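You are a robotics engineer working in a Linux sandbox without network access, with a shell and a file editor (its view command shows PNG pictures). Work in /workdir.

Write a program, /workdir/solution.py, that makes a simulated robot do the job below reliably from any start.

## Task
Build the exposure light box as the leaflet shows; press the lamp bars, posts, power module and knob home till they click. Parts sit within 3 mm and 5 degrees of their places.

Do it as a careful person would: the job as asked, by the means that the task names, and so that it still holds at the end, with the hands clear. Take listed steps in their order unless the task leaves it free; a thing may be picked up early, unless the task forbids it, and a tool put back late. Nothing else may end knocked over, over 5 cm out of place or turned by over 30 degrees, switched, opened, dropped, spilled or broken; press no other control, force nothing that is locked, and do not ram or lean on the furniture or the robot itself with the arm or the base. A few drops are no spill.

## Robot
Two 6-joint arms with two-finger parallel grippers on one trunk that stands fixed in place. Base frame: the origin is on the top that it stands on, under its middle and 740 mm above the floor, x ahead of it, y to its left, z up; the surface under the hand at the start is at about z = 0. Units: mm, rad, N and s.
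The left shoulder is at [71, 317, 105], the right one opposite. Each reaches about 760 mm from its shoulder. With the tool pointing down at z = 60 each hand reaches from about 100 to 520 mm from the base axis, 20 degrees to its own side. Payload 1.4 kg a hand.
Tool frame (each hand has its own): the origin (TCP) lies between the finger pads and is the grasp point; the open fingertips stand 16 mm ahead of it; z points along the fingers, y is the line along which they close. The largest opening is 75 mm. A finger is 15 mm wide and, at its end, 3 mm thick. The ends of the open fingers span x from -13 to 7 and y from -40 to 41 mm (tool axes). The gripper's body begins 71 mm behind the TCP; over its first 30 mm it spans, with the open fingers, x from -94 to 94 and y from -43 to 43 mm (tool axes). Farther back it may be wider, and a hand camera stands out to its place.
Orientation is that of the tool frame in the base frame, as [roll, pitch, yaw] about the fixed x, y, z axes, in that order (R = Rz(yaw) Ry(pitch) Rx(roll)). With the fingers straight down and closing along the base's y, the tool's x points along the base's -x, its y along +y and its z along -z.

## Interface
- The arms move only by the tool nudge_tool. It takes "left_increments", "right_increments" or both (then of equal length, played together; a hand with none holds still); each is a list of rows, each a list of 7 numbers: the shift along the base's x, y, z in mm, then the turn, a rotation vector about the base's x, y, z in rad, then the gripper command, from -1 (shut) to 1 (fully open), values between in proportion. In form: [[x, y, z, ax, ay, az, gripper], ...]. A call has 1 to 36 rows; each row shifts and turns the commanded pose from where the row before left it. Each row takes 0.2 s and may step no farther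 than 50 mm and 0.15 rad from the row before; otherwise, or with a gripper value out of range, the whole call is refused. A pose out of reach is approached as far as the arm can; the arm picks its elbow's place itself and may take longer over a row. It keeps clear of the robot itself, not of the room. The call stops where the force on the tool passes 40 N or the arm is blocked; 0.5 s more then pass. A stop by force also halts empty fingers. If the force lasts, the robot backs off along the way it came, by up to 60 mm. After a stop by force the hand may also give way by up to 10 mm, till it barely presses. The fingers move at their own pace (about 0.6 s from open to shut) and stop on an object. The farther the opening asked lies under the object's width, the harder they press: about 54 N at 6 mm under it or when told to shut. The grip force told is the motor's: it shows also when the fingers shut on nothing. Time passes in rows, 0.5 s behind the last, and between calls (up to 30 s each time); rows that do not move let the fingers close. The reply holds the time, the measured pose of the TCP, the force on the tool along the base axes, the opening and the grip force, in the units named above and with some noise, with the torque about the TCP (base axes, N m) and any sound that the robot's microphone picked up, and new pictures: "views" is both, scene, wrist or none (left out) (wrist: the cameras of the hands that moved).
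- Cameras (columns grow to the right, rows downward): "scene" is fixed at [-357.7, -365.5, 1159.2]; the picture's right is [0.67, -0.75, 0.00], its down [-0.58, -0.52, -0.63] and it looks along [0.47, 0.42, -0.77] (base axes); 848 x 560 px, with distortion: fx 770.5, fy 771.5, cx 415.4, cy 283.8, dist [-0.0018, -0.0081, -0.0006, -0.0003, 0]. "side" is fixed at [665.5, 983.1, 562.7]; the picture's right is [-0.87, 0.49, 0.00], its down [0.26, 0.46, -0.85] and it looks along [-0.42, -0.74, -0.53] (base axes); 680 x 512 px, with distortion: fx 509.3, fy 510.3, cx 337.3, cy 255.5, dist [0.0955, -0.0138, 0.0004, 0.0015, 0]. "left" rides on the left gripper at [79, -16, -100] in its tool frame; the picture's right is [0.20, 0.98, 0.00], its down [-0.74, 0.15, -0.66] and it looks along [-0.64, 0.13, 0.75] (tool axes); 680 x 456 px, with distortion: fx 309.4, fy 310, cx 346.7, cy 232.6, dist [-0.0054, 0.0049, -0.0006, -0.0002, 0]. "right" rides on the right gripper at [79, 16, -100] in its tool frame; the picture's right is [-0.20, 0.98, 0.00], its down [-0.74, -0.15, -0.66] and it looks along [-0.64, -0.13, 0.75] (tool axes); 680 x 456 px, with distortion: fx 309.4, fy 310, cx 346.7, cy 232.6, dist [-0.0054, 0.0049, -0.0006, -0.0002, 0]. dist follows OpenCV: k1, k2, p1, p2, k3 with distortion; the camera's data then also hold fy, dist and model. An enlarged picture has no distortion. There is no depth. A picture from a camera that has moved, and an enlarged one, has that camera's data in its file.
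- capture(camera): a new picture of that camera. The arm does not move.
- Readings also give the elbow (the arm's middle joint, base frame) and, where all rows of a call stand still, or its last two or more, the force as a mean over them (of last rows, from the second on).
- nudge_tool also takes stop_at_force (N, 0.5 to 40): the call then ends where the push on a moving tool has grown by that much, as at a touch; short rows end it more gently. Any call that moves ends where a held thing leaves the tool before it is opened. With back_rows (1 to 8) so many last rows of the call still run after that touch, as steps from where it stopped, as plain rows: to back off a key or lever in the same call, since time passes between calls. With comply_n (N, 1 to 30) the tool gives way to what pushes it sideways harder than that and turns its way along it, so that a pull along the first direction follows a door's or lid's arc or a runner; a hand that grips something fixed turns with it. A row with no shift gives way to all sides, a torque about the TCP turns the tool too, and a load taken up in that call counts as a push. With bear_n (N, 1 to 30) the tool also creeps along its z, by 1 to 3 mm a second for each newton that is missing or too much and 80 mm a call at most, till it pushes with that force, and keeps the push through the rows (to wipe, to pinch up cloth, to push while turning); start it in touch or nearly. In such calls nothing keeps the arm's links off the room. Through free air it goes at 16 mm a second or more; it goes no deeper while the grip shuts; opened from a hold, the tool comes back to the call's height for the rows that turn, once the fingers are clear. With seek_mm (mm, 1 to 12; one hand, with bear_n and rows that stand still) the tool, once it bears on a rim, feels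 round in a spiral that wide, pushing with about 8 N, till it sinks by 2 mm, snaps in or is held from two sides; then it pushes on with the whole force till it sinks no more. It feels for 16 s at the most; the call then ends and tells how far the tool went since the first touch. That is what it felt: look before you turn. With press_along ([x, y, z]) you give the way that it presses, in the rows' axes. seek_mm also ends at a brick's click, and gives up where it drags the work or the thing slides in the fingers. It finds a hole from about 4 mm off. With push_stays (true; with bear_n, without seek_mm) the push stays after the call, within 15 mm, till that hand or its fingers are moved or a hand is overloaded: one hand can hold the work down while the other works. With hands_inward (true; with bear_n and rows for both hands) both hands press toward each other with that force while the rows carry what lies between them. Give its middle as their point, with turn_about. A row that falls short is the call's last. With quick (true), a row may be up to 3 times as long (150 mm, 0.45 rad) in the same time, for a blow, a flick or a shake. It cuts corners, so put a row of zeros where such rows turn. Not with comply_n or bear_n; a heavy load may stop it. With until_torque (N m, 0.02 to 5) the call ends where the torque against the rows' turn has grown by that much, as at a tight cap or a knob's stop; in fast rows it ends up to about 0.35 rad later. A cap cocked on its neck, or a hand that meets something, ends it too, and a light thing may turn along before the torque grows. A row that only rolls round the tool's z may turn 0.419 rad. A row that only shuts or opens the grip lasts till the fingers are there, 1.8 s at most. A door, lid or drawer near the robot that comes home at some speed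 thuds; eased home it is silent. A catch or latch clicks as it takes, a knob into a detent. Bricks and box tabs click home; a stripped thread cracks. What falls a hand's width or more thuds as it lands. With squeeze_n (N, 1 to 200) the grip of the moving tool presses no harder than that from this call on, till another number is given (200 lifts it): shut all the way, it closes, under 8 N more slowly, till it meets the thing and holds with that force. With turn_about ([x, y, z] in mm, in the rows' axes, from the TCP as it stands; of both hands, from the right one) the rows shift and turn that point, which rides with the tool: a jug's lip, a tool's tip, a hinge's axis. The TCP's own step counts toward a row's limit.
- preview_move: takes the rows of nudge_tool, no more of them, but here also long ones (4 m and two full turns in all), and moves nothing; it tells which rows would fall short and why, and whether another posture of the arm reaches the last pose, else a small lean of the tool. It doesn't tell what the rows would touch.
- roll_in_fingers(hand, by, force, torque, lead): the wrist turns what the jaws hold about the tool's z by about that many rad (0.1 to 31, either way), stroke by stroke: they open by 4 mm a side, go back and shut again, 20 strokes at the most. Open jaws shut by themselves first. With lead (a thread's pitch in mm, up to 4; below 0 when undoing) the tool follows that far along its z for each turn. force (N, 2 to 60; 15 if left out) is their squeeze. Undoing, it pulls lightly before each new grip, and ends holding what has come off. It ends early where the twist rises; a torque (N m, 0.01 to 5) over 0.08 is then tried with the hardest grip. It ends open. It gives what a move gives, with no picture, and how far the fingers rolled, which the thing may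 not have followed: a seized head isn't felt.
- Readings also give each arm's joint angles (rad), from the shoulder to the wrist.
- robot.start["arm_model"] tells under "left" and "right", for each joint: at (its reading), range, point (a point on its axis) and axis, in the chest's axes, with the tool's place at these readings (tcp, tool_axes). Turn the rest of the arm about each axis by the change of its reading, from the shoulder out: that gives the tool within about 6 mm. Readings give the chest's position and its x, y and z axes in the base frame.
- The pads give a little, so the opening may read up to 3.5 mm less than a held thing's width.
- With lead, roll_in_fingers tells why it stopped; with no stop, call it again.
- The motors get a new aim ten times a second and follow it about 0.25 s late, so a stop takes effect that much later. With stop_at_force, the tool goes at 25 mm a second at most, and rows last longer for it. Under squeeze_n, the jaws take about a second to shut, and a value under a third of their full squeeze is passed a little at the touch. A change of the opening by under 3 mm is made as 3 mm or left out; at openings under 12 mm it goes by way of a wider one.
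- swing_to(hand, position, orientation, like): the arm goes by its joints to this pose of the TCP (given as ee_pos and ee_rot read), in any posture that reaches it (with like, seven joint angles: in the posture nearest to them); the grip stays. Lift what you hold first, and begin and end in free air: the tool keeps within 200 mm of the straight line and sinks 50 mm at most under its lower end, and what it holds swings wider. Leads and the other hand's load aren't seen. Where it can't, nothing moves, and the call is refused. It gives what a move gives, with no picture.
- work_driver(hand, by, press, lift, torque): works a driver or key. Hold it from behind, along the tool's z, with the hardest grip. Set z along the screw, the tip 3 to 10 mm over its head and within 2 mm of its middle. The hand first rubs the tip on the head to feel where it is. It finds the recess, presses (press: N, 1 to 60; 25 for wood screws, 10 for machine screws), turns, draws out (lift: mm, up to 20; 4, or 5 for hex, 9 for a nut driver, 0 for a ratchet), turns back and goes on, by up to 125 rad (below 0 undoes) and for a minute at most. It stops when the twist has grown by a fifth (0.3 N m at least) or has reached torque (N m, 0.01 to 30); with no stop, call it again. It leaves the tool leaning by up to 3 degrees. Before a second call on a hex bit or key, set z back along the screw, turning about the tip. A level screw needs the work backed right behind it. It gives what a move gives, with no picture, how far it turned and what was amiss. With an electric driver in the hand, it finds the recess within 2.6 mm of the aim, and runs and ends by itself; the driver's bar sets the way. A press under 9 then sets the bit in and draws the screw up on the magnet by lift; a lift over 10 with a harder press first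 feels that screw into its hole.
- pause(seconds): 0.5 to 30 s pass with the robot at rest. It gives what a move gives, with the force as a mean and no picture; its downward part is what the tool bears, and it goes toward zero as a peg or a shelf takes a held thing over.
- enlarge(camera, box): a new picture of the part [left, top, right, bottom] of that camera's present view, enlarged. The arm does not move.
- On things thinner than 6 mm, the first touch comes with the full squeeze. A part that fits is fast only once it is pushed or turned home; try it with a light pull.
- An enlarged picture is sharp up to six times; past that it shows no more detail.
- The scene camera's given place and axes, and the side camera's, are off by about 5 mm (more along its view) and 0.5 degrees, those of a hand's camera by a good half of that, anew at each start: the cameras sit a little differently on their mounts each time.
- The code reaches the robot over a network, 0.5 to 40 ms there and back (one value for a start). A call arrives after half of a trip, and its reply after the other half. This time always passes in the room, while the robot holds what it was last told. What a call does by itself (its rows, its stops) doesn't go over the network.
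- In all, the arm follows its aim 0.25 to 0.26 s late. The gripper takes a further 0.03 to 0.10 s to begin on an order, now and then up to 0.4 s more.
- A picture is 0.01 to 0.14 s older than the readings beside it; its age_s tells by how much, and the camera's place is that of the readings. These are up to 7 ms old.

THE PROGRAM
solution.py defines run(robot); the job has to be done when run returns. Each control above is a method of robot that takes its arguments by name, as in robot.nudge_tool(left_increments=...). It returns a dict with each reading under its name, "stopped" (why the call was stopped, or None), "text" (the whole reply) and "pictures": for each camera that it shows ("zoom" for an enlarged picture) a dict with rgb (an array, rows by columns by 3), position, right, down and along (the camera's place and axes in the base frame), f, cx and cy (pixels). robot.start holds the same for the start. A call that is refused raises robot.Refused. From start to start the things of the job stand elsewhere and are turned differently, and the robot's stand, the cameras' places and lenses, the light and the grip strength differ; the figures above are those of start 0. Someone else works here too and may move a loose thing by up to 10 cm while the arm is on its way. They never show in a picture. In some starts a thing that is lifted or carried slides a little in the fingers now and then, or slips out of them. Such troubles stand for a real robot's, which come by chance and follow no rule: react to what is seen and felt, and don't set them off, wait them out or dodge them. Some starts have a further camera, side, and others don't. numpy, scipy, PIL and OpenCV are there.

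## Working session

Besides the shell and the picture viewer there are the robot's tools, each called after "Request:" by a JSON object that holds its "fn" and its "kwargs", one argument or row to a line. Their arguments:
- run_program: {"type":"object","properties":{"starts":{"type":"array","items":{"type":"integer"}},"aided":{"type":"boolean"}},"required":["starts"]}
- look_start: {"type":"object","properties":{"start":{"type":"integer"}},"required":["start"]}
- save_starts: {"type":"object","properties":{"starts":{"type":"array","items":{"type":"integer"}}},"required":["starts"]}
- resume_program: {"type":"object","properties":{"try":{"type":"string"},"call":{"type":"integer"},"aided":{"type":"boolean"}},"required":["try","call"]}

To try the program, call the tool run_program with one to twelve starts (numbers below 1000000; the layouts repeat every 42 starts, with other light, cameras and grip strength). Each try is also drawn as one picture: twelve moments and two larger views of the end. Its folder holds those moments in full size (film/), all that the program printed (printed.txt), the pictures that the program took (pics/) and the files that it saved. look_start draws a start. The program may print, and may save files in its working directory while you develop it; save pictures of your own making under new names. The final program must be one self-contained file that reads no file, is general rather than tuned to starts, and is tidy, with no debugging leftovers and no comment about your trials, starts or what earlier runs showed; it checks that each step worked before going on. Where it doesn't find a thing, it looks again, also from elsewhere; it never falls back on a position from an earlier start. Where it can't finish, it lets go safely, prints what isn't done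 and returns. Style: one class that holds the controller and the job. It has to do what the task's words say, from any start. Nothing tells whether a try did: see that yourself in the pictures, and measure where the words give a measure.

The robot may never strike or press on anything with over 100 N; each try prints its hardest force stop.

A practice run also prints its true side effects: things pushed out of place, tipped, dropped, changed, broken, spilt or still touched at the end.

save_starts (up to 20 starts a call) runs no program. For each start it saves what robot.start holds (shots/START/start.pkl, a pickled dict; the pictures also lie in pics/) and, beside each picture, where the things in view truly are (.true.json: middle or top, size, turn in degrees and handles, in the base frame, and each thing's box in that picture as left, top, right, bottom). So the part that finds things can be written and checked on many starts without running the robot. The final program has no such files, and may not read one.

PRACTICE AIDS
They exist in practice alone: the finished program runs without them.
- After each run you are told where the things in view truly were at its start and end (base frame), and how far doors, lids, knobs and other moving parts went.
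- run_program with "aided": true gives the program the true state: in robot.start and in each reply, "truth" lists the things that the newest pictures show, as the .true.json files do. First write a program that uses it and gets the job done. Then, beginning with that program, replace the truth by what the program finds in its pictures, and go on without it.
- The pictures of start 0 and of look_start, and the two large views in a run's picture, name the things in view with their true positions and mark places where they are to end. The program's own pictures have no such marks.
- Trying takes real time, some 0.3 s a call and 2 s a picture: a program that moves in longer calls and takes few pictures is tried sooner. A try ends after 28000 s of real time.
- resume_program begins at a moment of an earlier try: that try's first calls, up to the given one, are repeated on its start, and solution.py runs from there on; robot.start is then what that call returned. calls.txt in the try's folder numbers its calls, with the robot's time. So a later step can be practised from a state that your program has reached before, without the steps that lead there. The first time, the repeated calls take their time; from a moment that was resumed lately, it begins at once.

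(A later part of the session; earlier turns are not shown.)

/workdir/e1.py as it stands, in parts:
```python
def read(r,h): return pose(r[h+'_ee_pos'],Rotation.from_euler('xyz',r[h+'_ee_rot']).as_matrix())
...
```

View /workdir/m1.png

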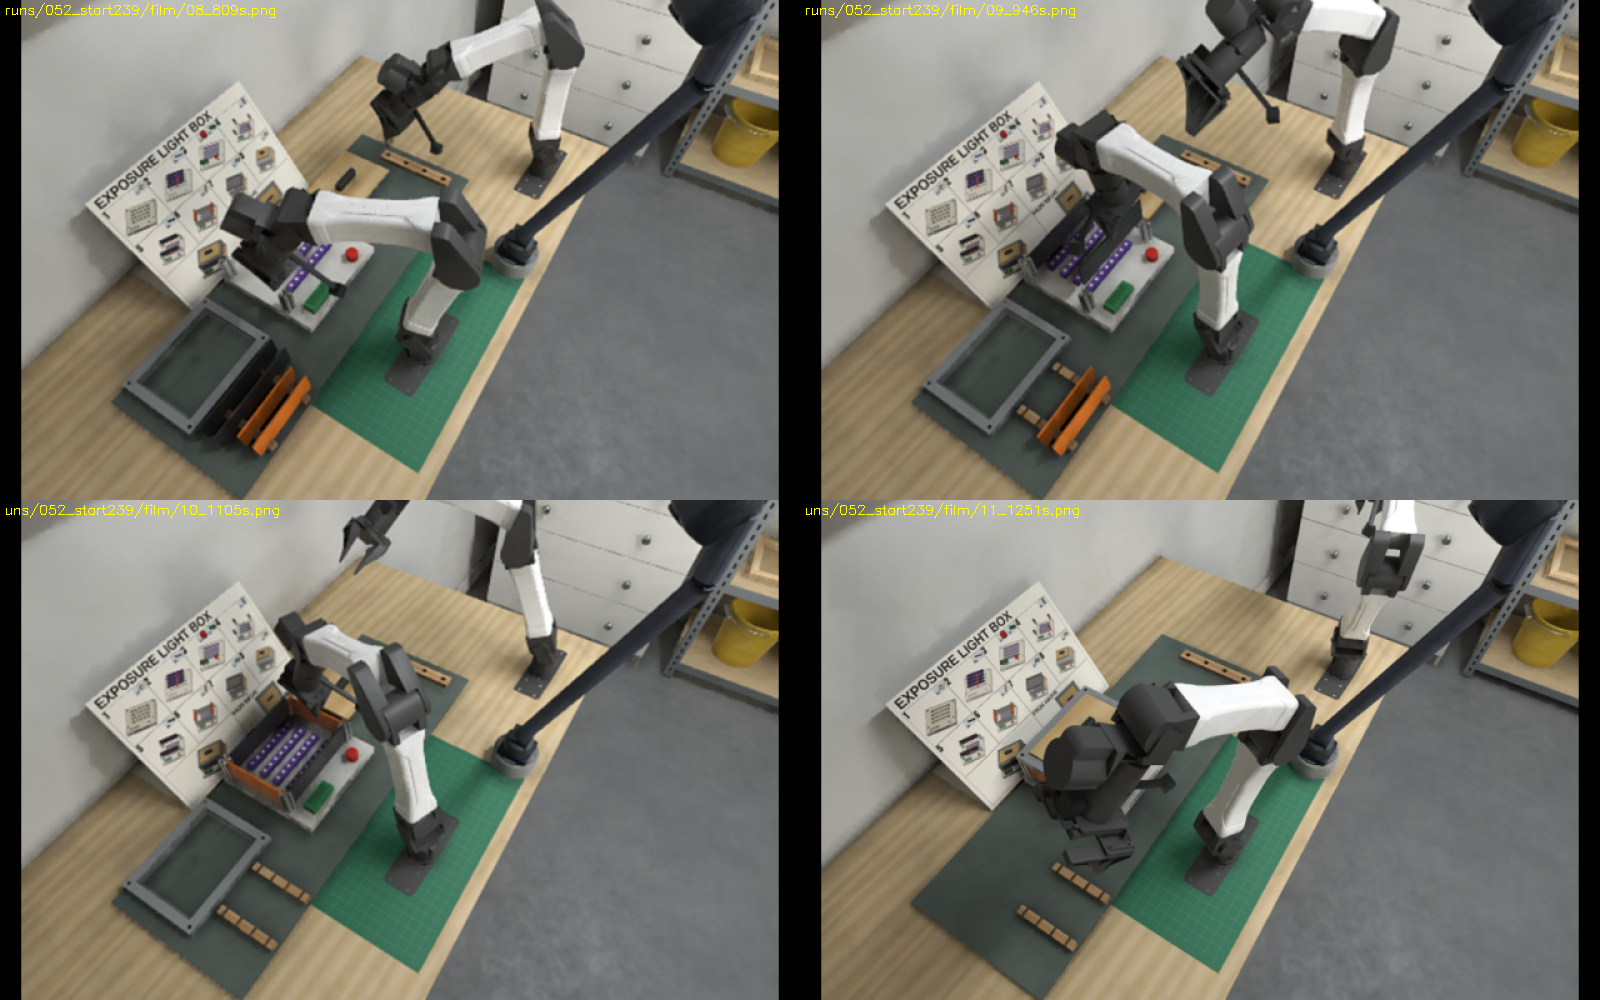

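View /workdir/runs/052_start235/film.png

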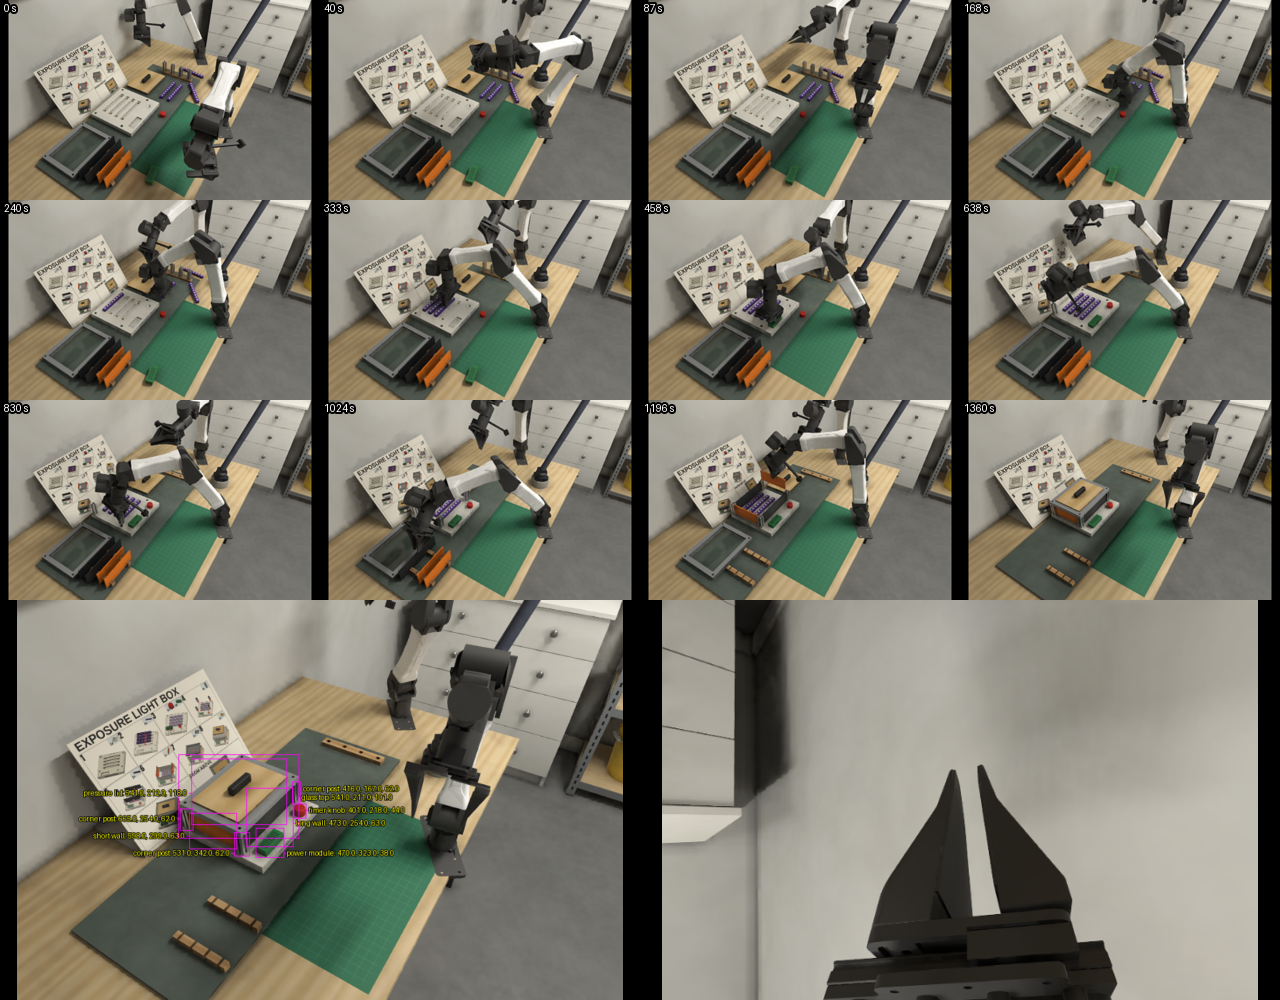

